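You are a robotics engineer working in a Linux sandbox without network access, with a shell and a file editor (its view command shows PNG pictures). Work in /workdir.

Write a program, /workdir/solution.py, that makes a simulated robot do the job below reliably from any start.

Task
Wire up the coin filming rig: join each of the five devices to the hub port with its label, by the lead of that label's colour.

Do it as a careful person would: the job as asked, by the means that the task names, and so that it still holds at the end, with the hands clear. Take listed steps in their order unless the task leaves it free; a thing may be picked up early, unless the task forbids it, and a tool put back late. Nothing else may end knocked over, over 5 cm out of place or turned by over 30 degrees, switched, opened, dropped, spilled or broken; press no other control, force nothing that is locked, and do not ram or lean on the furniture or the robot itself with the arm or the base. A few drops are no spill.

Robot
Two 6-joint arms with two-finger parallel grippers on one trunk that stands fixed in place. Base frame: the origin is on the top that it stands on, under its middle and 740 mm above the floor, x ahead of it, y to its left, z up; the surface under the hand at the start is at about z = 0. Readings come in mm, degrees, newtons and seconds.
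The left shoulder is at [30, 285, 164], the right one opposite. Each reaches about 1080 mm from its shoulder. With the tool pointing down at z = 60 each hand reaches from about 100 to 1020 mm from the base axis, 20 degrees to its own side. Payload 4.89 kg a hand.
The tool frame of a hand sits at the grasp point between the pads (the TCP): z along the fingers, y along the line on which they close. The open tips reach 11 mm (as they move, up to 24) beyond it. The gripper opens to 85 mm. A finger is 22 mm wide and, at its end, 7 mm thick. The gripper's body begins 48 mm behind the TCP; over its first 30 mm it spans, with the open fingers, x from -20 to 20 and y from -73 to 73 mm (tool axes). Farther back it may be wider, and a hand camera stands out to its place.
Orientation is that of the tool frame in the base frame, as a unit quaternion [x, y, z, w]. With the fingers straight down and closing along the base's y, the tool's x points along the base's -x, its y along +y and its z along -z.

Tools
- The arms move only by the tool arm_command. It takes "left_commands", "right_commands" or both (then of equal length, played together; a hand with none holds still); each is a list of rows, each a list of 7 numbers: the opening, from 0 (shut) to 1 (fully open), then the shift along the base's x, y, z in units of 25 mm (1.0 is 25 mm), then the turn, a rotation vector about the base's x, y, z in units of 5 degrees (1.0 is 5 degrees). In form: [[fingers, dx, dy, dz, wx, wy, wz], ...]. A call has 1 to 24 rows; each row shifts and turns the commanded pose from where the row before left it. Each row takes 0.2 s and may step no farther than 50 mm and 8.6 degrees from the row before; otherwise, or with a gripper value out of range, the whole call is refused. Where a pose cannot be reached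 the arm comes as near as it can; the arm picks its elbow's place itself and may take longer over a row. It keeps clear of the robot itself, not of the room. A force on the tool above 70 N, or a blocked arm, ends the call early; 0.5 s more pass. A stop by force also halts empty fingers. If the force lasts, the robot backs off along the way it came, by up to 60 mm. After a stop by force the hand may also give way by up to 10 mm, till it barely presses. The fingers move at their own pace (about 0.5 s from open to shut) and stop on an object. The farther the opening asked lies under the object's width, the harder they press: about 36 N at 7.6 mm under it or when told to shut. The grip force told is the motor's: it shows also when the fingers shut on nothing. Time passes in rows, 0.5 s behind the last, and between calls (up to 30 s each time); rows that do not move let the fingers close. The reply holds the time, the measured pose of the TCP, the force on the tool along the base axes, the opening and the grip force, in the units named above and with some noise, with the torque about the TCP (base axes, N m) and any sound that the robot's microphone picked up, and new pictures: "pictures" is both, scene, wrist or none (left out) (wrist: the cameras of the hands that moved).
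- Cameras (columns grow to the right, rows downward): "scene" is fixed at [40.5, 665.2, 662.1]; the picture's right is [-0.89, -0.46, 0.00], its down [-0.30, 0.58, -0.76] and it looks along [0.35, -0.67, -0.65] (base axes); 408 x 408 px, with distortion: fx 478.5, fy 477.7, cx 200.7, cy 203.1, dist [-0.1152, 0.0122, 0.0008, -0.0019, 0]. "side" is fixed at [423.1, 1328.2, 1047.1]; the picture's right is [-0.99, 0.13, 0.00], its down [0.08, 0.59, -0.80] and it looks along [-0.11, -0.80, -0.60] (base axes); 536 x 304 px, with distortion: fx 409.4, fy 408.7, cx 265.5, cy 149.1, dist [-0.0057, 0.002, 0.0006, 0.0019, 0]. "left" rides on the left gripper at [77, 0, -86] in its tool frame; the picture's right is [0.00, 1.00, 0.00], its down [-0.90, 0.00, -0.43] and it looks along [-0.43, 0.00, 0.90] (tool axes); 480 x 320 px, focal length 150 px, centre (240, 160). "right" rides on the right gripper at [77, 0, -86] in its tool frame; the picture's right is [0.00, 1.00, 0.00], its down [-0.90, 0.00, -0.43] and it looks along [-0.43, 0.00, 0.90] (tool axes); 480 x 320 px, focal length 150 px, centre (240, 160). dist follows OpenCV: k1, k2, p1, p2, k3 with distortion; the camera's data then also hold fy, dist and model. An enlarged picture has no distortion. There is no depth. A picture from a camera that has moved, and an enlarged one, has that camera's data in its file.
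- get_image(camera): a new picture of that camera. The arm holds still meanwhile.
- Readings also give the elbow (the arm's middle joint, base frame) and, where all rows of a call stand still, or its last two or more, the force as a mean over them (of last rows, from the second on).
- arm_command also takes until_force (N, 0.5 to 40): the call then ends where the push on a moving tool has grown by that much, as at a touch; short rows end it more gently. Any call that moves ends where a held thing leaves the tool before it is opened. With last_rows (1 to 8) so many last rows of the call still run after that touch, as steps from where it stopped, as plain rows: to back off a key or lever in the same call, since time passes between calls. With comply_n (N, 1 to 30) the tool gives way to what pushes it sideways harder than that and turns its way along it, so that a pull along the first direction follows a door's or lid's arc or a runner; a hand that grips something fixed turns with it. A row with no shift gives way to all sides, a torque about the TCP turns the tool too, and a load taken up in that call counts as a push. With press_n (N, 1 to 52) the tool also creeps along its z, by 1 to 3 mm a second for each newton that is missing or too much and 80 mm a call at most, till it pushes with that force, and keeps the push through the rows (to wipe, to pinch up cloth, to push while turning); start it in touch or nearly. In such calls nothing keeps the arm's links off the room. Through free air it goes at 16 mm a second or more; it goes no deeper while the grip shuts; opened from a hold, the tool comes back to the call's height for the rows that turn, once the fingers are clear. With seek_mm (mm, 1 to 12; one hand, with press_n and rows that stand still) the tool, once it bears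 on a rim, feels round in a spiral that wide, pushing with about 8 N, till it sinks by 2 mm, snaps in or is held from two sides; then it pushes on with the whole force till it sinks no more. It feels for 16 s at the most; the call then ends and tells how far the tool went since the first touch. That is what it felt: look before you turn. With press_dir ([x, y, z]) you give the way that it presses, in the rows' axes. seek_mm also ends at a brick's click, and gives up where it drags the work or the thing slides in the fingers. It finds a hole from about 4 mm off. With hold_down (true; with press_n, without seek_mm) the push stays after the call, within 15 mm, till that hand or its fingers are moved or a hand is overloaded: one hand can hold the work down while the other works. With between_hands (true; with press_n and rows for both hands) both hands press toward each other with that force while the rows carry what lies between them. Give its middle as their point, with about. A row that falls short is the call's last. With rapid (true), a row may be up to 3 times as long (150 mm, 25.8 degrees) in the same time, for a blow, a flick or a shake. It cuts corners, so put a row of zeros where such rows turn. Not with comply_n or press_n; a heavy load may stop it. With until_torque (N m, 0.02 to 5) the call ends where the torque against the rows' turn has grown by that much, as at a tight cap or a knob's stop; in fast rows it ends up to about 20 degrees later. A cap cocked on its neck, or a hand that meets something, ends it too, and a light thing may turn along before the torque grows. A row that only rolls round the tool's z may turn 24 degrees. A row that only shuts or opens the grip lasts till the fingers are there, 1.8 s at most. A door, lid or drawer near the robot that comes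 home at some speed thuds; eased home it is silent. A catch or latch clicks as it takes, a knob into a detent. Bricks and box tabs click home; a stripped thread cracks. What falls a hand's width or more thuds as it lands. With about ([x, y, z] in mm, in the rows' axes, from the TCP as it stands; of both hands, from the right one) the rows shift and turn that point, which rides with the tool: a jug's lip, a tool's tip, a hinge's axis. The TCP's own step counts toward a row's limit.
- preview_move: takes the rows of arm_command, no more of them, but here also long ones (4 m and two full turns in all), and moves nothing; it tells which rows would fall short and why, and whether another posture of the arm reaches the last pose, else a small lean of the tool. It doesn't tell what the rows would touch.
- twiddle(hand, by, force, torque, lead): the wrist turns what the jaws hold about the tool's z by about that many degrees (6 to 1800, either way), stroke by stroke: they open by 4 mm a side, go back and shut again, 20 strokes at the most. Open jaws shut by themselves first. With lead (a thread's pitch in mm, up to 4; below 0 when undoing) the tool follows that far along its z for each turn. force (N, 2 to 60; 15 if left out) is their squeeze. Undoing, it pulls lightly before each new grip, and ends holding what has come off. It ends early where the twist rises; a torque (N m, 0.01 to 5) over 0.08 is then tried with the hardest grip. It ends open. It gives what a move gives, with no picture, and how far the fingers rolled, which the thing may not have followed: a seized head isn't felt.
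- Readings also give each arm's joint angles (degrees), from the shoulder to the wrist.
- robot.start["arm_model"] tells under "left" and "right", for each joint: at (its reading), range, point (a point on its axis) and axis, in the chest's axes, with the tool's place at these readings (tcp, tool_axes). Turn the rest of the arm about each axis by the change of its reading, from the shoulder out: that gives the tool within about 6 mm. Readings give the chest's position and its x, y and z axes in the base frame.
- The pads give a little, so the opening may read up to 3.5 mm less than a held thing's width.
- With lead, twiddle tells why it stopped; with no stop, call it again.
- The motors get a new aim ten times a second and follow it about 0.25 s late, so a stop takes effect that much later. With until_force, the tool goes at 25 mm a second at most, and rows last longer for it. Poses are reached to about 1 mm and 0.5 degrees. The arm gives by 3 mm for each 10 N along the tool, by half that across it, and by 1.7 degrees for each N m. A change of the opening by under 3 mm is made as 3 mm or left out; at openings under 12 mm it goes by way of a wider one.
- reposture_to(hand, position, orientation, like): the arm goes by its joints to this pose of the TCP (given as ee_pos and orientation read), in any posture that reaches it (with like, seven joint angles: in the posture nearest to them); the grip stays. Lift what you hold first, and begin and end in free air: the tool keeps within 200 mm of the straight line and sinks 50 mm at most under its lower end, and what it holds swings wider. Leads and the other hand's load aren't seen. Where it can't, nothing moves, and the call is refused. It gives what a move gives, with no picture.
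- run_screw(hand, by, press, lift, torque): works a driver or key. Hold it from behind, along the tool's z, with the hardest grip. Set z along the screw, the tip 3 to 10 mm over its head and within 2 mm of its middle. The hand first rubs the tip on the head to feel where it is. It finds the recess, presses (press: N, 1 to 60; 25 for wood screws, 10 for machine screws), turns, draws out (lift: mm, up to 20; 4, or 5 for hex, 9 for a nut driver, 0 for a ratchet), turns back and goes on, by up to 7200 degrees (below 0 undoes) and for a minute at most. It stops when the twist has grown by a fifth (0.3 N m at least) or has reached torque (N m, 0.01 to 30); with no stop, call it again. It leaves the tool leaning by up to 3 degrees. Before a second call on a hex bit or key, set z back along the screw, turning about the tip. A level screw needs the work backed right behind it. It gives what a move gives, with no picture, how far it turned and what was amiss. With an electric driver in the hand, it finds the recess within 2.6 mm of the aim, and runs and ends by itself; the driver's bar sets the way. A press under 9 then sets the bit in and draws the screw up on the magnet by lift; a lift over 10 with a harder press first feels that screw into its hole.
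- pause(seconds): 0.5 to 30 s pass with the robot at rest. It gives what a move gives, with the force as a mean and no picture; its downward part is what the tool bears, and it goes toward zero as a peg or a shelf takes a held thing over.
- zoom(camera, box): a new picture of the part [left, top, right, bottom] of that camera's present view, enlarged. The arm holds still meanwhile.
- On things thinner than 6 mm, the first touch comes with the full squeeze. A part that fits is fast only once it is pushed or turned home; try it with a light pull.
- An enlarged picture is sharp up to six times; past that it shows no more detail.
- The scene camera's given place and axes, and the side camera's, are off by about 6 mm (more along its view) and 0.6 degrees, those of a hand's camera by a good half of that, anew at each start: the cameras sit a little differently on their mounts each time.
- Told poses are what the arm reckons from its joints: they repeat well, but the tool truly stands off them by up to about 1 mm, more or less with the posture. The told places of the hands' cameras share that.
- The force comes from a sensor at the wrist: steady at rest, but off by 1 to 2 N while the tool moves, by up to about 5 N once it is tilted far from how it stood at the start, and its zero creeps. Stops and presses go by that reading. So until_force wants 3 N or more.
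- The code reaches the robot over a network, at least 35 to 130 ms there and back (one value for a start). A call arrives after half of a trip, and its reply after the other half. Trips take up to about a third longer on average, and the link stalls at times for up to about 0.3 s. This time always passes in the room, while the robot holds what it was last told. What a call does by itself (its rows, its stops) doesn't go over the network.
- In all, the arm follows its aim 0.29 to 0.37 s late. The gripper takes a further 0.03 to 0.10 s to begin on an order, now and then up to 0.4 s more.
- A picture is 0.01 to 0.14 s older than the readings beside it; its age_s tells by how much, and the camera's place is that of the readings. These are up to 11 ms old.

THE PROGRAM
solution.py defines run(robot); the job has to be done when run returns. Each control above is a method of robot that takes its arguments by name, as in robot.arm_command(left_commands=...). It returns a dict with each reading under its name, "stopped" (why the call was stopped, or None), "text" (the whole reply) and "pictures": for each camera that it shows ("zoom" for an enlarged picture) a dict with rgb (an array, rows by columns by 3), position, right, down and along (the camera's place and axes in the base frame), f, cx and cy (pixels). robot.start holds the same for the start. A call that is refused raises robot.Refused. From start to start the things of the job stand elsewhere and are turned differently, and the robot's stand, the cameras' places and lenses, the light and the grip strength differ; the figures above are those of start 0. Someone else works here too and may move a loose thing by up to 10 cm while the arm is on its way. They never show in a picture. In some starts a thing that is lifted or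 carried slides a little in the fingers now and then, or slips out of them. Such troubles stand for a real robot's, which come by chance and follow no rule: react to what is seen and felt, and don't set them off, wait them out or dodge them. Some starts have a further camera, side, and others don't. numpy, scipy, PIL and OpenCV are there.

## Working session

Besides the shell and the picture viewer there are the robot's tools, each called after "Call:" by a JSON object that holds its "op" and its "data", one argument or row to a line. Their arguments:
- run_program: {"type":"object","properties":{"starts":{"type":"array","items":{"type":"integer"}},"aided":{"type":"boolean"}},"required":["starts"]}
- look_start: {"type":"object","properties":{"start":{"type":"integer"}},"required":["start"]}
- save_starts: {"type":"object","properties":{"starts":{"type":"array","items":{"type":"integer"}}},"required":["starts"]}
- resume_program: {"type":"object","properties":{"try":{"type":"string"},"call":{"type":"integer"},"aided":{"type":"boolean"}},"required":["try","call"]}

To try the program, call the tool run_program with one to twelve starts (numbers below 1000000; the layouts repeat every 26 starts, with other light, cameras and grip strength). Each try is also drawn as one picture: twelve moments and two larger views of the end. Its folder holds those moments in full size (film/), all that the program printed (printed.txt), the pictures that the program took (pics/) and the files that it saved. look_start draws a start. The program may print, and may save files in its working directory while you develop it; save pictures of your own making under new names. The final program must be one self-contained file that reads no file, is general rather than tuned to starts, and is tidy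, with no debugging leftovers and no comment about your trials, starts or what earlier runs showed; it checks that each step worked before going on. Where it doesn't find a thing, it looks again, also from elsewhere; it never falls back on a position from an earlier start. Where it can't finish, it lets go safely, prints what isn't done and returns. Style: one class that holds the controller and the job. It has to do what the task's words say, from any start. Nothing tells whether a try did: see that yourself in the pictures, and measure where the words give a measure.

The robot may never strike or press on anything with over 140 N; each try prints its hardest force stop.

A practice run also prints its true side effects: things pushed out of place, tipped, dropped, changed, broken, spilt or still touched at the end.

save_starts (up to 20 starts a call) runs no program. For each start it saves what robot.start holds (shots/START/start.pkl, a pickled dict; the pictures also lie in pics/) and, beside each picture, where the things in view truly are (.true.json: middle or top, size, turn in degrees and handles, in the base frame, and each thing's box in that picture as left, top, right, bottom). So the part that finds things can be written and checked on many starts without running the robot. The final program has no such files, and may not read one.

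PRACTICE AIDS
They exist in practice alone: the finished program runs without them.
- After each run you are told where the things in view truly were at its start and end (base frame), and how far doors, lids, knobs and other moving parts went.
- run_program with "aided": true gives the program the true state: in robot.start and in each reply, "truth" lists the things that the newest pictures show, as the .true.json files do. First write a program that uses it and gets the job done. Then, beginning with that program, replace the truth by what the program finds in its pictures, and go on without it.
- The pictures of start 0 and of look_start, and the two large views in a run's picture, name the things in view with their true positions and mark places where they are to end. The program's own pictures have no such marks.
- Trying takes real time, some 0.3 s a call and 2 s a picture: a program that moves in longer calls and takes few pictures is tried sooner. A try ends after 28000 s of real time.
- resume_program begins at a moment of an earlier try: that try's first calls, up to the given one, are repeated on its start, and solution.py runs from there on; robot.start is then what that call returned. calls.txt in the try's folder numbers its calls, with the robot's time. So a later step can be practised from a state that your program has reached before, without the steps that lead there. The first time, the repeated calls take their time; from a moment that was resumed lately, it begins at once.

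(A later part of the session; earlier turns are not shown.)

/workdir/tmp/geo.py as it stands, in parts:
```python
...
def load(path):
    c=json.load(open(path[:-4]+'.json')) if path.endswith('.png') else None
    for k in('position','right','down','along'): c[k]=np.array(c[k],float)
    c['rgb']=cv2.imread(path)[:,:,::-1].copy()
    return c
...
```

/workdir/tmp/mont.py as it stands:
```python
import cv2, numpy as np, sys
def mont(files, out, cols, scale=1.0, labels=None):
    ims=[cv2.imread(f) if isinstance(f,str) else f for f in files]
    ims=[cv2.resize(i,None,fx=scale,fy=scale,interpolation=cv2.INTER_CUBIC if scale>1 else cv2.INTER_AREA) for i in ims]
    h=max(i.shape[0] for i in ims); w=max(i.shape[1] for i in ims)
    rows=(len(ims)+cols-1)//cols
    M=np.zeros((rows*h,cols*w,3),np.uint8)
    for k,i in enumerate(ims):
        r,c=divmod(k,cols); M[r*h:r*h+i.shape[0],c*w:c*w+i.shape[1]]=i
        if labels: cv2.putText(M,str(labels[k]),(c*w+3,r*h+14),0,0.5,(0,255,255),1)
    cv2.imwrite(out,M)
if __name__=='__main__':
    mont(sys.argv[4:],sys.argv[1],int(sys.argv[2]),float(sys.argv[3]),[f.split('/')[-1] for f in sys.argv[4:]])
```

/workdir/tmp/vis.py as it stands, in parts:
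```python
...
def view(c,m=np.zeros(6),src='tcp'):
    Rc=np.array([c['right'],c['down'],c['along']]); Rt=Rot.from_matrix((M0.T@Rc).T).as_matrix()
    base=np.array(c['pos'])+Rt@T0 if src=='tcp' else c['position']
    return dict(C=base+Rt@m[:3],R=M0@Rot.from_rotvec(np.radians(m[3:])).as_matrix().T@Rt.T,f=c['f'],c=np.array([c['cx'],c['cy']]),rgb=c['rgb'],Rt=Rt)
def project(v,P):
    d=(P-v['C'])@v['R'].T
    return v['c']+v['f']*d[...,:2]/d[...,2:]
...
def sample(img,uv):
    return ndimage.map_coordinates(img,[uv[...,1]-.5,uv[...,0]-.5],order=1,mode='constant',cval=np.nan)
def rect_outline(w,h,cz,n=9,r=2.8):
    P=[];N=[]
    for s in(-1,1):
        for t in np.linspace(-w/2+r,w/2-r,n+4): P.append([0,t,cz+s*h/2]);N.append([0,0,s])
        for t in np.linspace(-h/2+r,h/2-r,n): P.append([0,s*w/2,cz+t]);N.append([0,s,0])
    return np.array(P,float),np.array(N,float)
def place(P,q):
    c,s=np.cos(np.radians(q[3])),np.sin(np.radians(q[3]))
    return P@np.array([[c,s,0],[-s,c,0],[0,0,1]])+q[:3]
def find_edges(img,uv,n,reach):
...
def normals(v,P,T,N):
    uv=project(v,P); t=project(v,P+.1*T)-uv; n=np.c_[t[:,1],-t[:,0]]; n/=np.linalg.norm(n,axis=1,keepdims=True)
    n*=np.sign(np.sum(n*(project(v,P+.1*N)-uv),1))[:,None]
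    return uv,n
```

```bash
cd /workdir; python3 tmp/mont.py tmp/m1.png 2 1.5 start0/pics/000_scene.png start0/pics/000_side.png start0/pics/000_left.png start0/pics/000_right.png; cat tmp/truth.txt | head -60; ls runs; ls runs/007_start0/pics; cat shots/0/pics/*scene.true.json | head -c 5000
```

```text
== start 0 [531.5, 178.6, 341.9] [504.6, -245.3, 351.2] [-0.2, 0.0, 164.1] [60.0, 420.0, 0.0] [60.0, -420.0, 0.0] ['scene', 'right', 'left', 'side']
    ('blue plug', [244.0, -59.0, 6.0], [17.0, 12.0, 45.0], -145.0, 90, [0.0, 12.0])
    ('blue plug', [258.0, -26.0, 6.0], [17.0, 12.0, 45.0], -140.0, 90, [0.0, 12.0])
    ('green plug', [222.0, -489.0, 6.0], [16.0, 12.0, 49.0], 168.0, 90, [0.0, 12.0])
    ('green plug', [267.0, -499.0, 6.0], [16.0, 12.0, 49.0], 168.0, 90, [0.0, 12.0])
    {'name': 'preview monitor', 'centre': [465.0, -230.0, 91.0], 'size': [146.0, 100.0, 181.0], 'yaw': -90.0, 'tilt': 0, 'foot_top_z': [0.0, 181.0]}
    ('red plug', [311.0, 240.0, 6.0], [12.0, 12.0, 50.0], -19.0, 90, [0.0, 12.0])
    ('red plug', [350.0, 214.0, 6.0], [12.0, 12.0, 50.0], -16.0, 90, [0.0, 12.0])
    ('white plug', [336.0, -233.0, 6.0], [20.0, 12.0, 45.0], -144.0, 90, [0.0, 12.0])
    ('white plug', [373.0, -206.0, 6.0], [20.0, 12.0, 45.0], -144.0, 90, [0.0, 12.0])
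    ('yellow plug', [140.0, 200.0, 6.0], [12.0, 12.0, 46.0], 26.0, 90, [0.0, 12.0])
    ('yellow plug', [167.0, 228.0, 6.0], [12.0, 12.0, 46.0], 22.0, 90, [0.0, 12.0])
== start 1 [349.8, 695.6, 354.7] [547.0, -124.0, 321.8] [0.1, 0.0, 163.9] [60.0, 420.0, 0.0] [60.0, -420.0, 0.0] ['scene', 'right', 'left', 'side']
    ('blue plug', [115.0, 79.0, 6.0], [17.0, 12.0, 45.0], 150.0, 90, [0.0, 12.0])
    ('blue plug', [154.0, 55.0, 6.0], [17.0, 12.0, 45.0], 151.0, 90, [0.0, 12.0])
    ('green plug', [138.0, -188.0, 6.0], [16.0, 12.0, 49.0], 151.0, 90, [0.0, 12.0])
    ('green plug', [178.0, -212.0, 6.0], [16.0, 12.0, 49.0], 150.0, 90, [0.0, 12.0])
    {'name': 'preview monitor', 'centre': [398.0, -134.0, 91.0], 'size': [146.0, 100.0, 181.0], 'yaw': -90.0, 'tilt': 0, 'foot_top_z': [0.0, 181.0]}
    ('red plug', [175.0, 297.0, 6.0], [12.0, 12.0, 50.0], 2.0, 90, [0.0, 12.0])
    ('red plug', [223.0, 305.0, 6.0], [12.0, 12.0, 50.0], 7.0, 89, [0.0, 13.0])
    ('white plug', [242.0, -71.0, 7.0], [20.0, 12.0, 45.0], 177.0, 88, [0.0, 14.0])
    ('white plug', [282.0, -77.0, 6.0], [20.0, 12.0, 45.0], 176.0, 89, [0.0, 12.0])
    ('yellow plug', [246.0, 415.0, 6.0], [12.0, 12.0, 46.0], 28.0, 90, [0.0, 12.0])
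    ('yellow plug', [287.0, 437.0, 6.0], [12.0, 12.0, 46.0], 28.0, 90, [0.0, 12.0])
== start 2 [667.1, 291.7, 292.6] [658.7, -248.8, 262.4] [-0.1, -0.0, 163.9] [60.0, 420.0, 0.0] [60.0, -420.0, 0.0] ['scene', 'right', 'left', 'side']
    ('blue plug', [140.0, -16.0, 6.0], [17.0, 12.0, 45.0], -154.0, 90, [0.0, 12.0])
    ('blue plug', [181.0, 4.0, 6.0], [17.0, 12.0, 45.0], -154.0, 90, [0.0, 12.0])
    ('green plug', [176.0, -393.0, 6.0], [16.0, 12.0, 49.0], 166.0, 90, [0.0, 12.0])
    ('green plug', [221.0, -405.0, 6.0], [16.0, 12.0, 49.0], 166.0, 90, [0.0, 12.0])
    ('red plug', [317.0, 211.0, 6.0], [12.0, 12.0, 50.0], 10.0, 90, [0.0, 12.0])
    ('red plug', [370.0, 195.0, 6.0], [12.0, 12.0, 50.0], 24.0, 90, [0.0, 12.0])
    {'name': 'video camera', 'centre': [465.0, -320.0, 110.0], 'size': [90.0, 100.0, 220.0], 'yaw': -90.0, 'tilt': 0, 'foot_top_z': [0.0, 220.0]}
    ('white plug', [305.0, -163.0, 6.0], [20.0, 12.0, 45.0], 168.0, 90, [0.0, 12.0])
    ('white plug', [359.0, -168.0, 6.0], [20.0, 12.0, 45.0], 161.0, 90, [0.0, 12.0])
    ('yellow plug', [105.0, 312.0, 6.0], [12.0, 12.0, 46.0], 17.0, 90, [0.0, 12.0])
    ('yellow plug', [149.0, 326.0, 6.0], [12.0, 12.0, 46.0], 17.0, 90, [0.0, 12.0])
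== start 3 [464.4, 98.9, 362.8] [504.8, -244.9, 365.5] [0.1, -0.2, 163.8] [60.0, 420.0, 0.0] [60.0, -420.0, 0.0] ['scene', 'right', 'left', 'side']
    ('blue plug', [176.0, -131.0, 6.0], [17.0, 12.0, 45.0], -155.0, 90, [0.0, 12.0])
    ('blue plug', [217.0, -112.0, 6.0], [17.0, 12.0, 45.0], -155.0, 90, [0.0, 12.0])
    ('green plug', [174.0, -441.0, 6.0], [16.0, 12.0, 49.0], 172.0, 90, [0.0, 12.0])
    ('green plug', [219.0, -447.0, 6.0], [16.0, 12.0, 49.0], 172.0, 90, [0.0, 12.0])
    ('red plug', [314.0, 137.0, 6.0], [12.0, 12.0, 50.0], -15.0, 90, [0.0, 12.0])
    ('red plug', [356.0, 117.0, 6.0], [12.0, 12.0, 50.0], -12.0, 90, [0.0, 12.0])
    {'name': 'video microscope', 'centre': [465.0, 120.0, 105.0], 'size': [85.0, 100.0, 210.0], 'yaw': -90.0, 'tilt': 0, 'foot_top_z': [0.0, 210.0]}
    ('white plug', [308.0, -185.0, 6.0], [20.0, 12.0, 45.0], -175.0, 90, [0.0, 12.0])
    ('white plug', [356.0, -190.0, 6.0], [20.0, 12.0, 45.0], -179.0, 90, [0.0, 12.0])
    ('yellow plug', [220.0, 354.0, 6.0], [12.0, 12.0, 46.0], 0.0, 90, [0.0, 12.0])
    ('yellow plug', [266.0, 355.0, 6.0], [12.0, 12.0, 46.0], 0.0, 90, [0.0, 12.0])
== start 4 [526.3, 195.0, 348.8] [572.6, -362.9, 333.5] [0.1, 0.0, 163.8] [60.0, 420.0, 0.0] [60.0, -420.0, 0.0] ['scene', 'right', 'left', 'side']
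    ('blue plug', [204.0, -117.0, 6.0], [17.0, 12.0, 45.0], -158.0, 90, [0.0, 12.0])
    ('blue plug', [246.0, -101.0, 6.0], [17.0, 12.0, 45.0], -157.0, 88, [0.0, 13.0])
    {'name': 'microphone', 'centre': [465.0, 220.0, 96.0], 'size': [80.0, 100.0, 192.0], 'yaw': -90.0, 'tilt': 0, 'foot_top_z': [0.0, 192.0]}
    ('red plug', [315.0, 135.0, 6.0], [12.0, 12.0, 50.0], -25.0, 90, [0.0, 12.0])
    ('red plug', [356.0, 116.0, 6.0], [12.0, 12.0, 50.0], -25.0, 90, [0.0, 12.0])
    {'name': 'video camera', 'centre': [459.0, -373.0, 110.0], 'size': [90.0, 100.0, 220.0], 'yaw': -86.0, 'tilt': 0, 'foot_top_z': [0.0, 220.0]}
    {'name': 'video microscope', 'centre': [465.0, 120.0, 105.0], 'size': [85.0, 100.0, 210.0], 'yaw': -90.0, 'tilt': 0, 'foot_top_z': [0.0, 210.0]}
    ('white plug', [294.0, -218.0, 6.0], [20.0, 12.0, 45.0], 151.0, 90, [0.0, 12.0])
    ('white plug', [335.0, -240.0, 6.0], [20.0, 12.0, 45.0], 151.0, 90, [0.0, 12.0])
    ('yellow plug', [283.0, 296.0, 6.0], [12.0, 12.0, 46.0], 37.0, 90, [0.0, 12.0])
    ('yellow plug', [320.0, 324.0, 6.0], [12.0, 12.0, 46.0], 37.0, 90, [0.0, 12.0])
002_start1
004_start0
005_start0
006_start0
007_start0
008_start0
008_start1
008_start16
008_start20
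008_start24
008_start5
009_start0
009_start1
009_start10
009_start11
009_start2
009_start3
009_start4
009_start5
009_start6
009_start7
009_start8
009_start9
010_start0
010_start26
010_start52
010_start78
000_left.json
000_left.png
000_right.json
000_right.png
000_scene.json
000_scene.png
000_side.json
000_side.png
007_left.json
007_left.png
008_zoom.json
008_zoom.png
009_left.json
009_left.png
010_zoom.json
010_zoom.png
013_left.json
013_left.png
015_zoom.json
015_zoom.png
016_left.json
016_left.png
017_zoom.json
017_zoom.png
018_left.json
018_left.png
018_scene.json
018_scene.png
019_zoom.json
019_zoom.png
020_left.json
020_left.png
021_zoom.json
021_zoom.png
039_left.json
039_left.png
039_scene.json
039_scene.png
040_zoom.json
040_zoom.png
042_left.json
042_left.png
042_scene.json
042_scene.png
043_zoom.json
043_zoom.png
{"time_s": 0.0, "things": [{"name": "yellow lead", "centre": [211.0, 103.0, 3.0], "corners": [[149.0, 181.0, 6.0], [243.0, 23.0, 6.0], [271.0, 35.0, 5.0], [175.0, 209.0, 6.0]], "top_z": 6.0, "box": [241, 235, 279, 321]}, {"name": "yellow plug", "centre": [140.0, 200.0, 6.0], "size": [12.0, 12.0, 46.0], "yaw": 26.0, "tilt": 90, "foot_top_z": [0.0, 12.0], "box": [274, 314, 284, 338]}, {"name": "yellow plug", "centre": [167.0, 228.0, 6.0], "size": [12.0, 12.0, 46.0], "yaw": 22.0, "tilt": 90, "foot_top_z": [0.0, 12.0], "box": [253, 320, 261, 345]}, {"name": "red lead", "centre": [286.0, 107.0, 4.0], "corners": [[235.0, 34.0, 3.0], [271.0, 20.0, 2.0], [343.0, 192.0, 6.0], [303.0, 218.0, 6.0]], "top_z": 6.0, "box": [174, 233, 265, 297]}, {"name": "red plug", "centre": [311.0, 240.0, 6.0], "size": [12.0, 12.0, 50.0], "yaw": -19.0, "tilt": 90, "foot_top_z": [0.0, 12.0], "box": [164, 295, 188, 313]}, {"name": "red plug", "centre": [350.0, 214.0, 6.0], "size": [12.0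, 12.0, 50.0], "yaw": -16.0, "tilt": 90, "foot_top_z": [0.0, 12.0], "box": [153, 276, 176, 293]}, {"name": "blue lead", "centre": [169.0, 52.0, 3.0], "corners": [[94.0, 106.0, 2.0], [232.0, -43.0, 6.0], [245.0, -11.0, 6.0], [114.0, 126.0, 2.0]], "top_z": 6.0, "box": [267, 219, 316, 303]}, {"name": "blue plug", "centre": [244.0, -59.0, 6.0], "size": [17.0, 12.0, 45.0], "yaw": -145.0, "tilt": 90, "foot_top_z": [0.0, 12.0], "box": [271, 206, 282, 221]}, {"name": "blue plug", "centre": [258.0, -26.0, 6.0], "size": [17.0, 12.0, 45.0], "yaw": -140.0, "tilt": 90, "foot_top_z": [0.0, 12.0], "box": [259, 212, 271, 229]}, {"name": "white lead", "centre": [281.0, -117.0, 3.0], "corners": [[217.0, -54.0, 2.0], [324.0, -216.0, 6.0], [361.0, -189.0, 6.0], [245.0, -36.0, 2.0]], "top_z": 6.0, "box": [249, 163, 291, 224]}, {"name": "white plug", "centre": [336.0, -233.0, 6.0], "size": [20.0, 12.0, 45.0], "yaw": -144.0, "tilt": 90, "foot_top_z": [0.0, 12.0], "box": [262, 152, 272, 164]}, {"name": "white plug", "centre": [373.0, -206.0, 6.0], "size": [20.0, 12.0, 45.0], "yaw": -144.0, "tilt": 90, "foot_top_z": [0.0, 12.0], "box": [243, 154, 254, 165]}, {"name": "green lead", "centre": [272.0, -370.0, 3.0], "corners": [[227.0, -467.0, 6.0], [272.0, -477.0, 6.0], [309.0, -289.0, 2.0], [277.0, -280.0, 2.0]], "top_z": 6.0, "box": [285, 118, 338, 158]}, {"name": "green plug", "centre": [222.0, -489.0, 6.0], "size": [16.0, 12.0, 49.0], "yaw": 168.0, "tilt": 90, "foot_top_z": [0.0, 12.0], "box": [336, 116, 348, 127]}, {"name": "green plug", "centre": [267.0, -499.0, 6.0], "size": [16.0, 12.0, 49.0], "yaw": 168.0, "tilt": 90, "foot_top_z": [0.0, 12.0], "box": [321, 110, 333, 121]}, {"name": "preview monitor", "centre": [465.0, -230.0, 91.0], "size": [146.0, 100.0, 181.0], "yaw": -90.0, "tilt": 0,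 "foot_top_z": [0.0, 181.0], "box": [189, 65, 248, 164]}]}
```

View /workdir/tmp/m1.png

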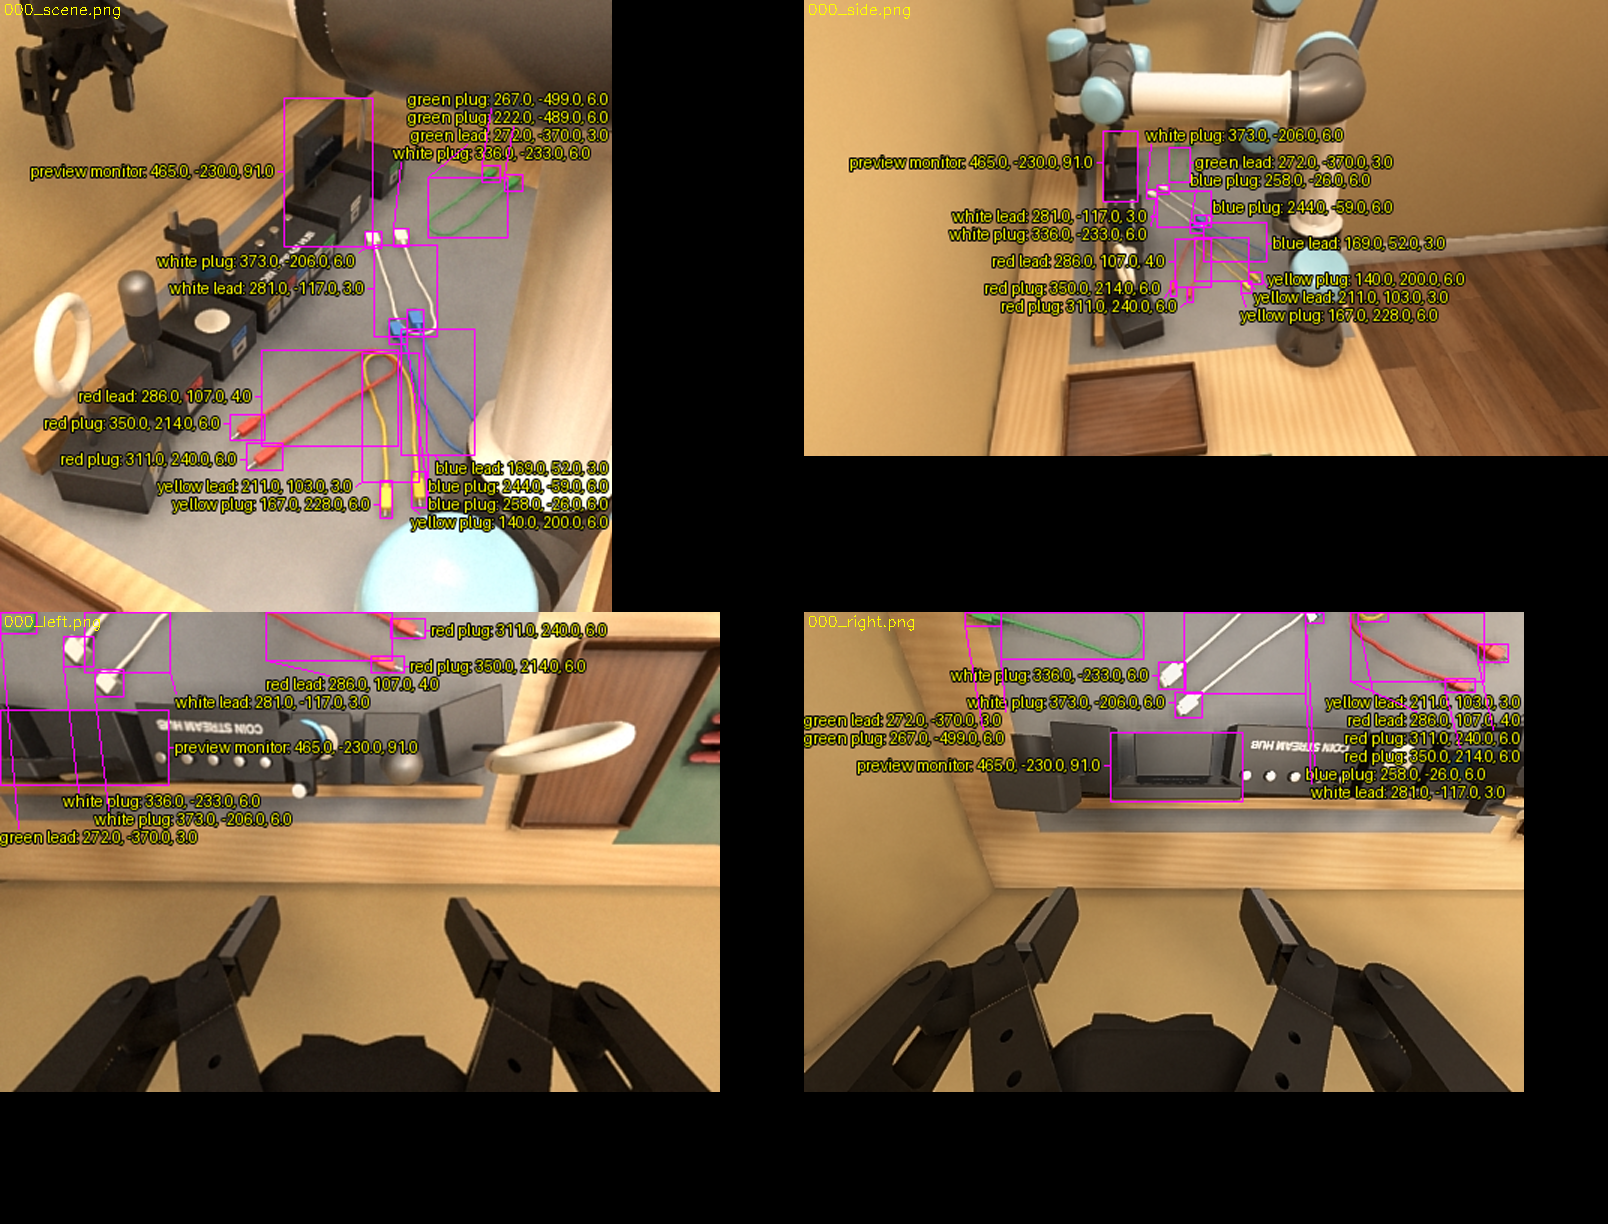

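```bash
cd /workdir; cat > tmp/t1.py <<'E'
import sys,pickle; sys.path.insert(0,'tmp')
from vis import *; from mont import mont
d=pickle.load(open('runs/010_start0/data.pkl','rb'))
cs=[c for c in d if c['hand']=='left' and c['tag']=='hub']
print(cs[0]['rgb'].shape, {k:v for k,v in cs[0].items() if k!='rgb'})
mont([c['rgb'][::-1,::-1,::-1].copy() for c in cs],'tmp/m1.png',4,0.85)
E
python3 tmp/t1.py
```

```text
(320, 480, 3) {'position': array([245.8, -37.6, 229. ]), 'right': array([0.0058, 1.    , 0.0019]), 'down': array([ 0.8623, -0.0059,  0.5064]), 'along': array([ 0.5064, -0.0013, -0.8623]), 'f': 601.0, 'cx': 96.0, 'cy': 48.0, 'age_s': 0.039, 'hand': 'left', 'tag': 'hub', 'box': [216, 148, 336, 228], 'pos': [329.8, -38.5, 149.2], 'quat': [0.002, 0.999, 0.002, 0.043], 'opening': 85.1, 'joints': [46.6, 9.1, 0.0, 111.4, 123.8, 93.6, 46.3]}
```

View /workdir/tmp/m1.png

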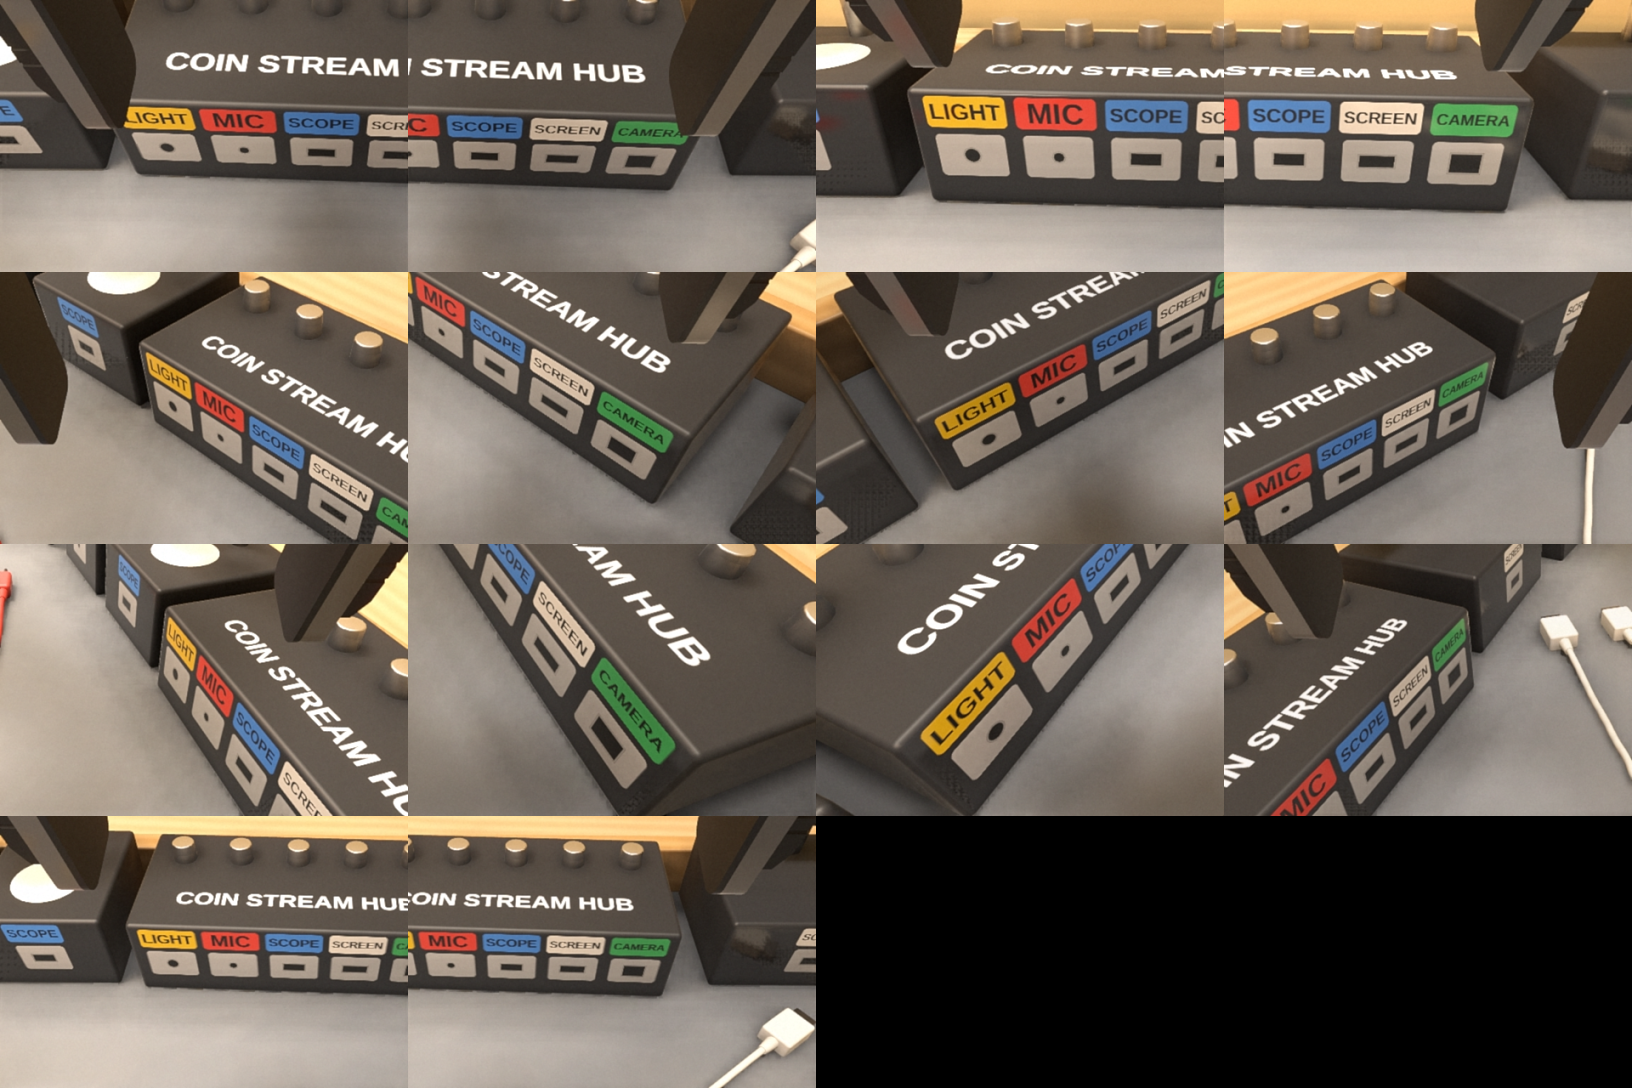

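```bash
cd /workdir; cat > tmp/ba.py <<'E'
import sys,pickle; sys.path.insert(0,'tmp')
from vis import *
from mont import mont
np.set_printoptions(suppress=True,precision=2,linewidth=200)
def model(g):
    w,h,lw,lh,lz,lx=g
    Ps=[];Ns=[]
    for k in range(-2,3):
        for (P,N),x in ((rect_outline(w,h,0),0),(rect_outline(lw,lh,lz),lx)):
            Ps.append(P+[x,40*k,0]);Ns.append(N)
    return np.vstack(Ps),np.vstack(Ns)
out={}
for s in (0,26,52,78):
  d=pickle.load(open(f'runs/010_start{s}/data.pkl','rb'))
  for h in('left','right'):
    cs=[c for c in d if c['hand']==h and c['tag']=='hub']
    obs=[]; ims=[]
    g0=np.array([32,22,36,15,21.5,0])
    P,N=model(g0); T=np.cross(N,[1,0,0])
    for c in cs:
        v=view(c); img=(c['rgb'].max(2)/255.).astype(np.float32)
        q=np.array([412,-38,26,-2.]); best=None
        uv0=project(v,place(P-1.2*N,q)); uv1=project(v,place(P+1.2*N,q))
        for du in range(-24,25,2):
            for dv in range(-24,25,2):
                sc=np.nanmean(sample(img,uv0+[du,dv])-sample(img,uv1+[du,dv]))
                if best is None or sc>best[0]: best=(sc,du,dv)
        sh=np.array(best[1:],float)
        for it,reach in enumerate((5,4,3,2,2)):
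            Rz=lambda X:place(X,np.r_[0,0,0,q[3]])
            uv,n=normals(v,place(P,q),Rz(T),Rz(N)); uv=uv+(sh if it==0 else 0)
            off,st=find_edges(img,uv,n,reach); ok=(st>0.03)&(uv>8).all(1)&(uv<[472,312]).all(1)
            tgt=uv+off[:,None]*n
            f=lambda x:np.sum((project(v,place(P[ok],x))-tgt[ok])*n[ok],1)
            q=least_squares(f,q,loss='cauchy',f_scale=.4).x
        r=f(q); n0=ok.sum(); ok[ok]=np.abs(r)<1.5
        if s==0: print(h,sh,q,n0,ok.sum(),np.std(f(q)).round(2))
        obs.append((c,ok,tgt,n,q))
    for src in('tcp','cam'):
        def res(x):
            P,_=model(x[10:16]); r=[]
            for c,ok,tgt,n,_ in obs:
                v=view(c,x[:6],src); r.append(np.sum((project(v,place(P[ok],x[6:10]))-tgt[ok])*n[ok],1)+x[16])
            return np.concatenate(r)
        sol=least_squares(res,np.r_[np.zeros(6),412,-38,26,-2,g0,0],loss='soft_l1',f_scale=.4)
        x=sol.x; print(s,h,src,'m',x[:6],'hub',x[6:10],'g',x[10:],'rms',np.std(res(x)).round(3))
        out[s,h,src]=x
pickle.dump(out,open('tmp/ba.pkl','wb'))
E
python3 tmp/ba.py
```

```text
left [ 2. -2.] [414.06 -36.39  22.49  -2.84] 297 296 0.25
left [ 4. -2.] [414.82 -36.42  21.53  -2.86] 293 293 0.28
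left [4. 0.] [412.02 -35.86  25.55  -3.38] 294 292 0.46
left [ 6. -2.] [414.33 -35.86  24.42  -3.28] 285 285 0.42
left [10.  0.] [411.57 -32.99  23.    -2.72] 376 376 0.23
left [12.  0.] [411.96 -32.66  22.52  -2.71] 351 351 0.26
left [-2.  0.] [414.81 -41.22  21.71  -2.79] 371 371 0.25
left [-2. -2.] [415.03 -41.52  21.13  -2.8 ] 371 371 0.23
left [ 8. -2.] [410.02 -34.95  23.21  -2.47] 297 297 0.25
left [14.  0.] [410.64 -34.17  22.35  -2.43] 260 260 0.33
left [-2.  6.] [414.8  -41.29  22.87  -2.54] 258 258 0.28
left [0. 0.] [415.32 -41.91  22.1   -2.58] 301 301 0.22
left [ 4. -2.] [415.94 -35.67  19.94  -2.93] 377 377 0.26
left [ 4. -4.] [416.52 -35.64  19.35  -2.93] 358 358 0.27
0 left tcp m [ 5.17 -1.03  0.8   0.4  -0.55 -0.45] hub [410.31 -37.55  23.36  -2.06] g [31.69 21.48 35.94 14.87 21.51 -0.28 -0.  ] rms 1.546
0 left cam m [ 4.52 -1.48 -1.18  0.36 -0.41 -0.57] hub [410.49 -37.01  24.96  -1.98] g [31.7  21.49 35.9  14.86 21.54 -0.26  0.03] rms 1.459
right [ -6. -10.] [411.72 -40.05  19.3   -2.49] 284 283 0.25
right [ -4. -12.] [412.41 -40.05  18.42  -2.48] 304 303 0.25
right [ -8. -12.] [412.19 -40.25  21.04  -2.49] 286 286 0.32
right [ -4. -12.] [413.61 -40.28  20.29  -2.55] 291 291 0.33
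right [  0. -10.] [413.06 -37.26  18.93  -2.27] 362 362 0.17
right [  0. -10.] [413.2  -37.08  18.7   -2.26] 374 374 0.2
right [-10. -10.] [410.94 -42.28  17.99  -2.45] 352 352 0.22
right [ -8. -10.] [411.28 -42.5   17.56  -2.44] 368 368 0.21
right [ -2. -12.] [414.46 -37.23  18.5   -2.09] 283 283 0.18
right [  2. -10.] [414.62 -36.97  18.25  -2.07] 269 269 0.23
right [-12.  -8.] [411.   -40.42  18.45  -2.3 ] 267 267 0.25
right [ -8. -10.] [411.57 -41.09  17.63  -2.32] 285 285 0.17
right [ -4. -10.] [414.33 -39.71  15.99  -2.45] 373 373 0.24
right [ -2. -10.] [414.73 -39.73  15.52  -2.45] 377 377 0.24
0 right tcp m [ 2.08  3.67 -1.98  0.38 -0.57  0.03] hub [410.99 -37.95  23.14  -2.29] g [31.69 21.34 35.86 14.77 21.53 -0.29 -0.05] rms 1.447
0 right cam m [ 1.57  4.06 -4.03  0.37 -0.48  0.06] hub [410.4  -37.07  24.67  -2.25] g [31.72 21.42 35.92 14.82 21.56 -0.29 -0.09] rms 1.529
26 left tcp m [-1.52 -3.62  0.27  0.21 -0.31 -0.07] hub [410.61 -37.88  24.43  -2.05] g [31.65 21.41 35.84 14.8  21.54 -0.28  0.03] rms 1.499
26 left cam m [-1.55 -3.45 -0.39  0.2  -0.24  0.06] hub [411.05 -37.13  24.84  -2.16] g [31.67 21.44 35.85 14.82 21.51 -0.2   0.05] rms 1.393
26 right tcp m [  7.49   2.44 -11.39   0.03  -0.48  -0.12] hub [411.02 -38.12  24.59  -2.16] g [31.64 21.36 35.84 14.76 21.55 -0.24  0.04] rms 1.398
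26 right cam m [  9.05   3.37 -10.66   0.06  -0.61   0.09] hub [409.62 -36.74  23.79  -2.35] g [31.61 21.32 35.88 14.76 21.48 -0.21  0.03] rms 1.44
52 left tcp m [ 5.24  2.33 -4.85 -0.11 -0.38 -0.33] hub [410.68 -37.94  24.02  -2.15] g [31.77 21.58 35.99 14.96 21.52 -0.28  0.07] rms 1.495
52 left cam m [ 6.03  2.18 -4.63 -0.15 -0.4  -0.31] hub [409.8  -38.    23.66  -2.21] g [31.73 21.52 35.92 14.91 21.49 -0.23  0.12] rms 1.523
52 right tcp m [-1.54  0.45  4.03  0.34 -0.37  0.63] hub [410.33 -37.64  23.58  -2.1 ] g [31.72 21.55 35.92 14.92 21.6  -0.33  0.09] rms 1.407
52 right cam m [-1.4   1.15  2.92  0.48 -0.41  0.67] hub [409.   -38.89  24.92  -2.15] g [31.76 21.58 35.89 14.97 21.63 -0.41  0.01] rms 1.624
78 left tcp m [-1.33 -2.68 -2.59  0.23 -0.58  0.03] hub [410.86 -37.25  23.14  -2.01] g [31.74 21.58 35.92 14.96 21.5  -0.19  0.11] rms 1.45
78 left cam m [-0.95 -2.03 -2.98  0.32 -0.61  0.12] hub [410.48 -36.69  23.45  -2.08] g [31.76 21.59 35.93 14.97 21.51 -0.21  0.09] rms 1.508
78 right tcp m [  4.06  -0.1  -13.11   0.18  -0.46   0.24] hub [410.96 -37.78  24.59  -1.99] g [31.7  21.42 35.92 14.81 21.51 -0.25 -0.03] rms 1.662
78 right cam m [  4.11  -0.02 -13.93   0.17  -0.38   0.31] hub [409.53 -37.98  25.03  -2.05] g [31.7  21.46 35.93 14.84 21.53 -0.24 -0.03] rms 1.518
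```

```bash
cd /workdir; cat > tmp/ba.py <<'E'
import sys,pickle; sys.path.insert(0,'tmp')
from vis import *
np.set_printoptions(suppress=True,precision=2,linewidth=200)
def model(g):
    w,h,lw,lh,lz,lx=g
    Ps=[];Ns=[]
    for k in range(-2,3):
        for (P,N),x in ((rect_outline(w,h,0),0),(rect_outline(lw,lh,lz),lx)):
            Ps.append(P+[x,40*k,0]);Ns.append(N)
    return np.vstack(Ps),np.vstack(Ns)
OBS={}
for s in (0,26,52,78):
  d=pickle.load(open(f'runs/010_start{s}/data.pkl','rb'))
  for h in('left','right'):
    cs=[c for c in d if c['hand']==h and c['tag']=='hub']
    obs=[]; ims=[]
    g0=np.array([31.8,21.6,36,15,21.5,-.25])
    P,N=model(g0); T=np.cross(N,[1,0,0])
    for c in cs:
        v=view(c); img=(c['rgb'].max(2)/255.).astype(np.float32)
        q=np.array([412,-38,26,-2.]); best=None
        uv0=project(v,place(P-1.2*N,q)); uv1=project(v,place(P+1.2*N,q))
        for du in range(-24,25,2):
            for dv in range(-24,25,2):
                sc=np.nanmean(sample(img,uv0+[du,dv])-sample(img,uv1+[du,dv]))
                if best is None or sc>best[0]: best=(sc,du,dv)
        sh=np.array(best[1:],float)
        for it,reach in enumerate((5,4,3,2,2)):
            Rz=lambda X:place(X,np.r_[0,0,0,q[3]])
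            uv,n=normals(v,place(P,q),Rz(T),Rz(N)); uv=uv+(sh if it==0 else 0)
            off,st=find_edges(img,uv,n,reach); ok=(st>0.03)&(uv>8).all(1)&(uv<[472,312]).all(1)
            tgt=uv+off[:,None]*n
            f=lambda x:np.sum((project(v,place(P[ok],x))-tgt[ok])*n[ok],1)
            q=least_squares(f,q,loss='cauchy',f_scale=.4).x
        r=f(q); n0=ok.sum(); ok[ok]=np.abs(r)<1.5
        obs.append((c,ok,tgt,n,q))
    OBS[s,h]=obs
pickle.dump(OBS,open('tmp/obs.pkl','wb'))
E
python3 tmp/ba.py
cat > tmp/ba2.py <<'E'
import sys,pickle; sys.path.insert(0,'tmp')
from vis import *
np.set_printoptions(suppress=True,precision=2,linewidth=200)
exec(open('tmp/ba.py').read().split('OBS={}')[0])
OBS=pickle.load(open('tmp/obs.pkl','rb'))
g0=np.array([31.8,21.6,36,15,21.5,-.25]); P,_=model(g0)
for (s,h),obs in OBS.items():
    for src in('tcp','cam'):
        def res(x,per=False):
            r=[]
            Q=Rot.from_euler('xy',x[11:13],degrees=True).apply(P*(1+x[10]/100))
            for c,ok,tgt,n,_ in obs:
                v=view(c,x[:6],src); v['f']*=1+x[13]/100
                r.append(np.sum((project(v,place(Q[ok],x[6:10]))-tgt[ok])*n[ok],1))
            return r if per else np.concatenate(r)
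        sol=least_squares(res,np.r_[np.zeros(6),412,-38,26,-2,np.zeros(4)],loss='soft_l1',f_scale=.4)
        x=sol.x; print(s,h,src,'m',x[:6],'hub',x[6:10],'scale,tilt,f',x[10:],'rms',np.std(res(x)).round(3))
        if s==0: print(np.array([np.std(r) for r in res(x,True)]))
E
python3 tmp/ba2.py
```

```text
0 left tcp m [-0.52 -0.76  7.13  0.43 -0.12 -0.41] hub [407.43 -37.64  25.49  -2.06] scale,tilt,f [-5.01  0.08  0.54  0.03] rms 0.303
[0.37 0.36 0.39 0.47 0.28 0.33 0.15 0.31 0.24 0.24 0.27 0.21 0.22 0.24]
0 left cam m [-0.62 -1.25  5.39  0.41 -0.04 -0.61] hub [407.73 -36.99  26.67  -1.91] scale,tilt,f [-4.74 -0.    0.59 -0.11] rms 0.183
[0.22 0.27 0.23 0.2  0.11 0.13 0.14 0.19 0.16 0.16 0.15 0.14 0.19 0.18]
0 right tcp m [-3.31  3.2   4.31  0.32 -0.16 -0.03] hub [408.23 -37.89  25.28  -2.17] scale,tilt,f [-4.86  0.05  0.36  0.  ] rms 0.275
[0.5  0.45 0.27 0.29 0.15 0.19 0.32 0.28 0.15 0.2  0.19 0.17 0.19 0.21]
0 right cam m [-3.88  3.48  2.93  0.26 -0.08  0.06] hub [407.44 -37.09  26.74  -2.19] scale,tilt,f [-5.05  0.17  0.4  -0.09] rms 0.253
[0.28 0.24 0.28 0.24 0.33 0.26 0.17 0.2  0.22 0.31 0.22 0.17 0.24 0.26]
26 left tcp m [-6.84 -3.68  7.41  0.16  0.08 -0.08] hub [407.92 -37.81  26.14  -1.97] scale,tilt,f [-4.8   0.05  0.52 -0.37] rms 0.402
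26 left cam m [-6.06 -3.56  6.15  0.14  0.08  0.06] hub [408.47 -37.1   26.31  -2.08] scale,tilt,f [-4.44  0.11  0.55 -0.23] rms 0.278
26 right tcp m [ 2.63  1.84 -5.72 -0.03 -0.14 -0.26] hub [408.35 -38.08  26.59  -1.92] scale,tilt,f [-4.89  0.11  0.59  0.54] rms 0.435
26 right cam m [ 3.86  2.45 -5.46 -0.15 -0.24  0.14] hub [407.02 -36.76  26.13  -2.17] scale,tilt,f [-4.82  0.42  0.56  0.56] rms 0.43
52 left tcp m [-0.09  2.24  1.68 -0.09  0.01 -0.37] hub [407.77 -37.85  25.95  -2.14] scale,tilt,f [-4.99 -0.05  0.71  0.18] rms 0.224
52 left cam m [ 0.56  1.76  1.95 -0.21  0.01 -0.37] hub [406.79 -37.93  25.7   -2.1 ] scale,tilt,f [-5.05  0.05  0.72  0.21] rms 0.285
52 right tcp m [-6.22  0.06  9.66  0.26 -0.02  0.57] hub [407.78 -37.65  25.49  -1.97] scale,tilt,f [-4.51  0.1   0.65  0.04] rms 0.256
52 right cam m [-7.01  1.08  9.99  0.51 -0.01  0.53] hub [406.13 -38.74  26.99  -2.02] scale,tilt,f [-5.15 -0.11  0.62 -0.28] rms 0.367
78 left tcp m [-6.2  -2.63  4.12  0.21 -0.23  0.05] hub [407.95 -37.29  25.06  -1.96] scale,tilt,f [-4.82  0.1   0.78 -0.01] rms 0.216
78 left cam m [-5.71 -1.92  3.64  0.32 -0.26  0.12] hub [407.45 -36.72  25.4   -2.  ] scale,tilt,f [-5.    0.09  0.77  0.21] rms 0.209
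78 right tcp m [-2.02  0.38 -4.71  0.33 -0.04  0.15] hub [407.56 -37.69  26.72  -1.97] scale,tilt,f [-5.64 -0.2   0.51 -0.02] rms 0.268
78 right cam m [-1.2   0.03 -5.74  0.2  -0.03  0.26] hub [406.48 -37.94  26.61  -2.01] scale,tilt,f [-5.11 -0.07  0.5  -0.18] rms 0.228
```

```bash
cd /workdir; python3 - <<'E'
import pickle,numpy as np,json
s=pickle.load(open('shots/0/start.pkl','rb'))
print([k for k in s])
print(json.dumps(s['arm_model'],default=lambda a:a.tolist()))
E
cat runs/007_start0/printed.txt | cut -c1-260 | tail -42
```

```text
['stopped', 'text', 'clock', 'left_ee_pos', 'left_orientation', 'left_wrist_force', 'left_moment', 'left_opening', 'left_finger_force', 'left_joint angles', 'left_elbow', 'right_ee_pos', 'right_orientation', 'right_wrist_force', 'right_moment', 'right_opening', 'right_finger_force', 'right_joint angles', 'right_elbow', 'chest position', 'chest axes', 'pictures', 'arm_model']
{"left": {"at": [12.45, 2.78, 0.0, 87.87, 90.6, 89.98, 12.42], "range": [[-170.0, 170.0], [-95.0, 112.0], [0.0, 0.0], [2.0, 164.0], [-66.0, 273.0], [-170.0, 170.0], [-175.0, 175.0]], "point": [[60.0, 420.0, 0.0], [30.3, 285.2, 0.0], [30.3, 285.2, 0.0], [78.6, 408.7, 424.5], [461.4, 324.2, 420.1], [434.0, 200.2, 420.1], [531.6, 178.7, 320.0]], "axis": [[0.0, 0.0, -1.0], [0.2155, 0.9765, 0.0], [0.0, 0.0, 0.0], [0.2155, 0.9765, 0.0], [-0.2155, -0.9765, 0.0], [0.9765, -0.2155, -0.0009], [0.001, 0.0002, 1.0]], "slides": [false, false, false, false, false, false, false], "tcp": [531.4, 178.6, 177.9], "tool_axes": [[-1.0, 0.0005, 0.001], [0.0005, 1.0, -0.0002], [-0.001, -0.0002, -1.0]]}, "right": {"at": [5.15, -4.54, 0.0, 93.73, 89.24, 89.98, 5.18], "range": [[-170.0, 170.0], [-95.0, 112.0], [0.0, 0.0], [2.0, 164.0], [-66.0, 273.0], [-170.0, 170.0], [-175.0, 175.0]], "point":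 [[60.0, -420.0, 0.0], [47.6, -282.6, 0.0], [47.6, -282.6, 0.0], [25.9, -416.0, 423.7], [416.2, -380.8, 429.2], [404.8, -254.3, 429.2], [504.5, -245.3, 329.3]], "axis": [[0.0, 0.0, 1.0], [-0.0898, 0.996, 0.0], [0.0, 0.0, 0.0], [-0.0898, 0.996, 0.0], [0.0898, -0.996, 0.0], [-0.996, -0.0898, -0.0007], [0.0007, 0.0005, -1.0]], "slides": [false, false, false, false, false, false, false], "tcp": [504.6, -245.3, 187.3], "tool_axes": [[-1.0, 0.0005, -0.0007], [0.0005, 1.0, 0.0005], [0.0007, 0.0005, -1.0]]}}
move left [382.  220.   47.3] err [-0.2  0.  -0.4] [ 0.   -0.06  0.  ] F [-1.8, -1.7, 0.1] [-0.01, -0.03, -0.02] 11.9 36.1 None 22.1
move left [384.  220.   47.3] err [-0.8 -0.2 -0.6] [ 0.11 -0.06  0.01] F [-3.9, -1.3, 0.9] [0.06, -0.02, 0.02] 11.9 36.5 None 23.0
move left [386.  220.   47.3] err [-1.5 -0.2 -0.2] [0.11 0.18 0.01] F [-6.6, -0.9, 1.9] [0.09, 0.06, 0.04] 11.9 35.9 None 23.9
move left [388.  220.   47.3] err [-1.1 -0.1 -0.4] [0.   0.05 0.  ] F [-3.9, -1.9, 0.8] [0.05, 0.04, 0.0] 11.9 36.0 None 24.8
move left [390.  220.   47.3] err [-1.7  0.1 -0.4] [ 0.01  0.18 -0.11] F [-8.0, -1.7, 2.4] [0.01, 0.05, -0.02] 11.9 35.5 None 25.7
move left [392.  220.   47.3] err [-2.7 -0.2 -0.2] [ 0.13  0.3  -0.1 ] F [-10.0, -1.7, 3.0] [0.02, 0.11, -0.01] 11.9 35.9 None 26.6
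move left [394.  220.   47.3] err [-4.6 -0.1 -0.1] [0.11 0.52 0.01] F [-14.2, -0.7, 4.0] [0.08, 0.13, 0.03] 11.9 35.7 None 27.5
move left [396.  220.   47.3] err [-2.2 -0.2 -0.1] [0.11 0.18 0.01] F [-8.5, -0.6, 2.0] [0.05, 0.08, 0.03] 11.9 35.6 None 28.4
     {'heard': 'snap'}
move left [398.  220.   47.3] err [-3.8 -0.2 -0.1] [ 0.13  0.3  -0.1 ] F [-13.6, 0.0, 3.7] [-0.01, 0.13, 0.02] 11.9 35.8 None 29.3
move left [400.  220.   47.3] err [-5.  -0.1 -0.3] [ 0.13  0.41 -0.1 ] F [-16.0, -1.7, 4.1] [-0.01, 0.14, -0.01] 11.9 35.5 None 30.2
move left [400.  220.   47.3] err [-5.  -0.1 -0.3] [ 0.13  0.41 -0.1 ] F [-15.7, -1.7, 3.9] [-0.02, 0.17, -0.01] 11.9 35.8 None 31.3
   T {'name': 'red lead', 'centre': [305.0, 141.0, 8.0], 'corners': [[234.0, 100.0, 6.0], [259.0, 65.0, 2.0], [382.0, 220.0, 26.0], [382.0, 220.0, 26.0]], 'top_z': 26.0}
   T {'name': 'red plug', 'centre': [405.0, 220.0, 26.0], 'size': [12.0, 12.0, 50.0], 'yaw': -90.0, 'tilt': 90, 'foot_top_z': [20.0, 32.0]}
   T {'name': 'red plug', 'centre': [361.0, 228.0, 6.0], 'size': [12.0, 12.0, 50.0], 'yaw': -10.0, 'tilt': 90, 'foot_top_z': [0.0, 12.0]}
clock: 31.3
left_ee_pos: [395.0, 219.9, 47.0]
left_orientation: [0.001, 0.992, 0.001, 0.127]
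left_wrist_force: [-15.7, -1.7, 3.9]
left_mean force: [-15.88, -1.66, 3.91]
left_moment: [-0.02, 0.17, -0.01]
left_opening: 11.9
left_finger_force: 35.8
left_joint angles: [12.9, 0.9, 0.0, 147.0, 162.1, 93.2, 12.3]
left_elbow: [65.0, 412.1, 589.1]
right_ee_pos: [300.4, -299.1, 340.1]
right_orientation: [0.0, 1.0, 0.0, 0.0]
right_wrist_force: [0.0, -0.7, -0.3]
right_mean force: [-0.03, -0.37, -0.17]
right_moment: [0.1, 0.0, -0.01]
right_opening: 85.1
right_finger_force: 0.1
right_joint angles: [-3.2, -36.3, 0.0, 115.2, 79.0, 90.0, -3.2]
right_elbow: [-191.0, -399.0, 506.9]
left joints allow a turn about the tool's z of: [180.0, -160.0]
chest position: [-0.2, 0.0, 164.1]
chest axes: [[1.0, 0.0, 0.0], [0.0, 1.0, 0.0], [0.0, 0.0, 1.0]]
move left [400.  220.   47.3] err [-5.1  0.  -0.3] [ 0.13  0.41 -0.1 ] F [-0.3, 0.3, 0.5] [-0.02, 0.0, 0.01] 26.1 0.0 None 33.1
move left [390.  220.   87.3] err [-0.3  0.3  0. ] [-0.21 -0.29 -0.14] F [-0.5, -0.6, 0.3] [0.09, -0.02, 0.04] 26.1 0.0 None 34.2
   T {'name': 'red lead', 'centre': [305.0, 141.0, 8.0], 'corners': [[234.0, 100.0, 6.0], [259.0, 65.0, 2.0], [382.0, 220.0, 26.0], [382.0, 220.0, 26.0]], 'top_z': 26.0}
   T {'name': 'red plug', 'centre': [405.0, 220.0, 26.0], 'size': [12.0, 12.0, 50.0], 'yaw': -90.0, 'tilt': 90, 'foot_top_z': [20.0, 32.0]}
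   T {'name': 'red plug', 'centre': [361.0, 228.0, 6.0], 'size': [12.0, 12.0, 50.0], 'yaw': -10.0, 'tilt': 90, 'foot_top_z': [0.0, 12.0]}
```

```bash
cd /workdir; cd runs/007_start0/pics; python3 /workdir/tmp/mont.py /workdir/tmp/m1.png 3 1.1 008_zoom.png 010_zoom.png 015_zoom.png 017_zoom.png 019_zoom.png 021_zoom.png 040_zoom.png 039_left.png 039_scene.png
```

```text
(no output)
```

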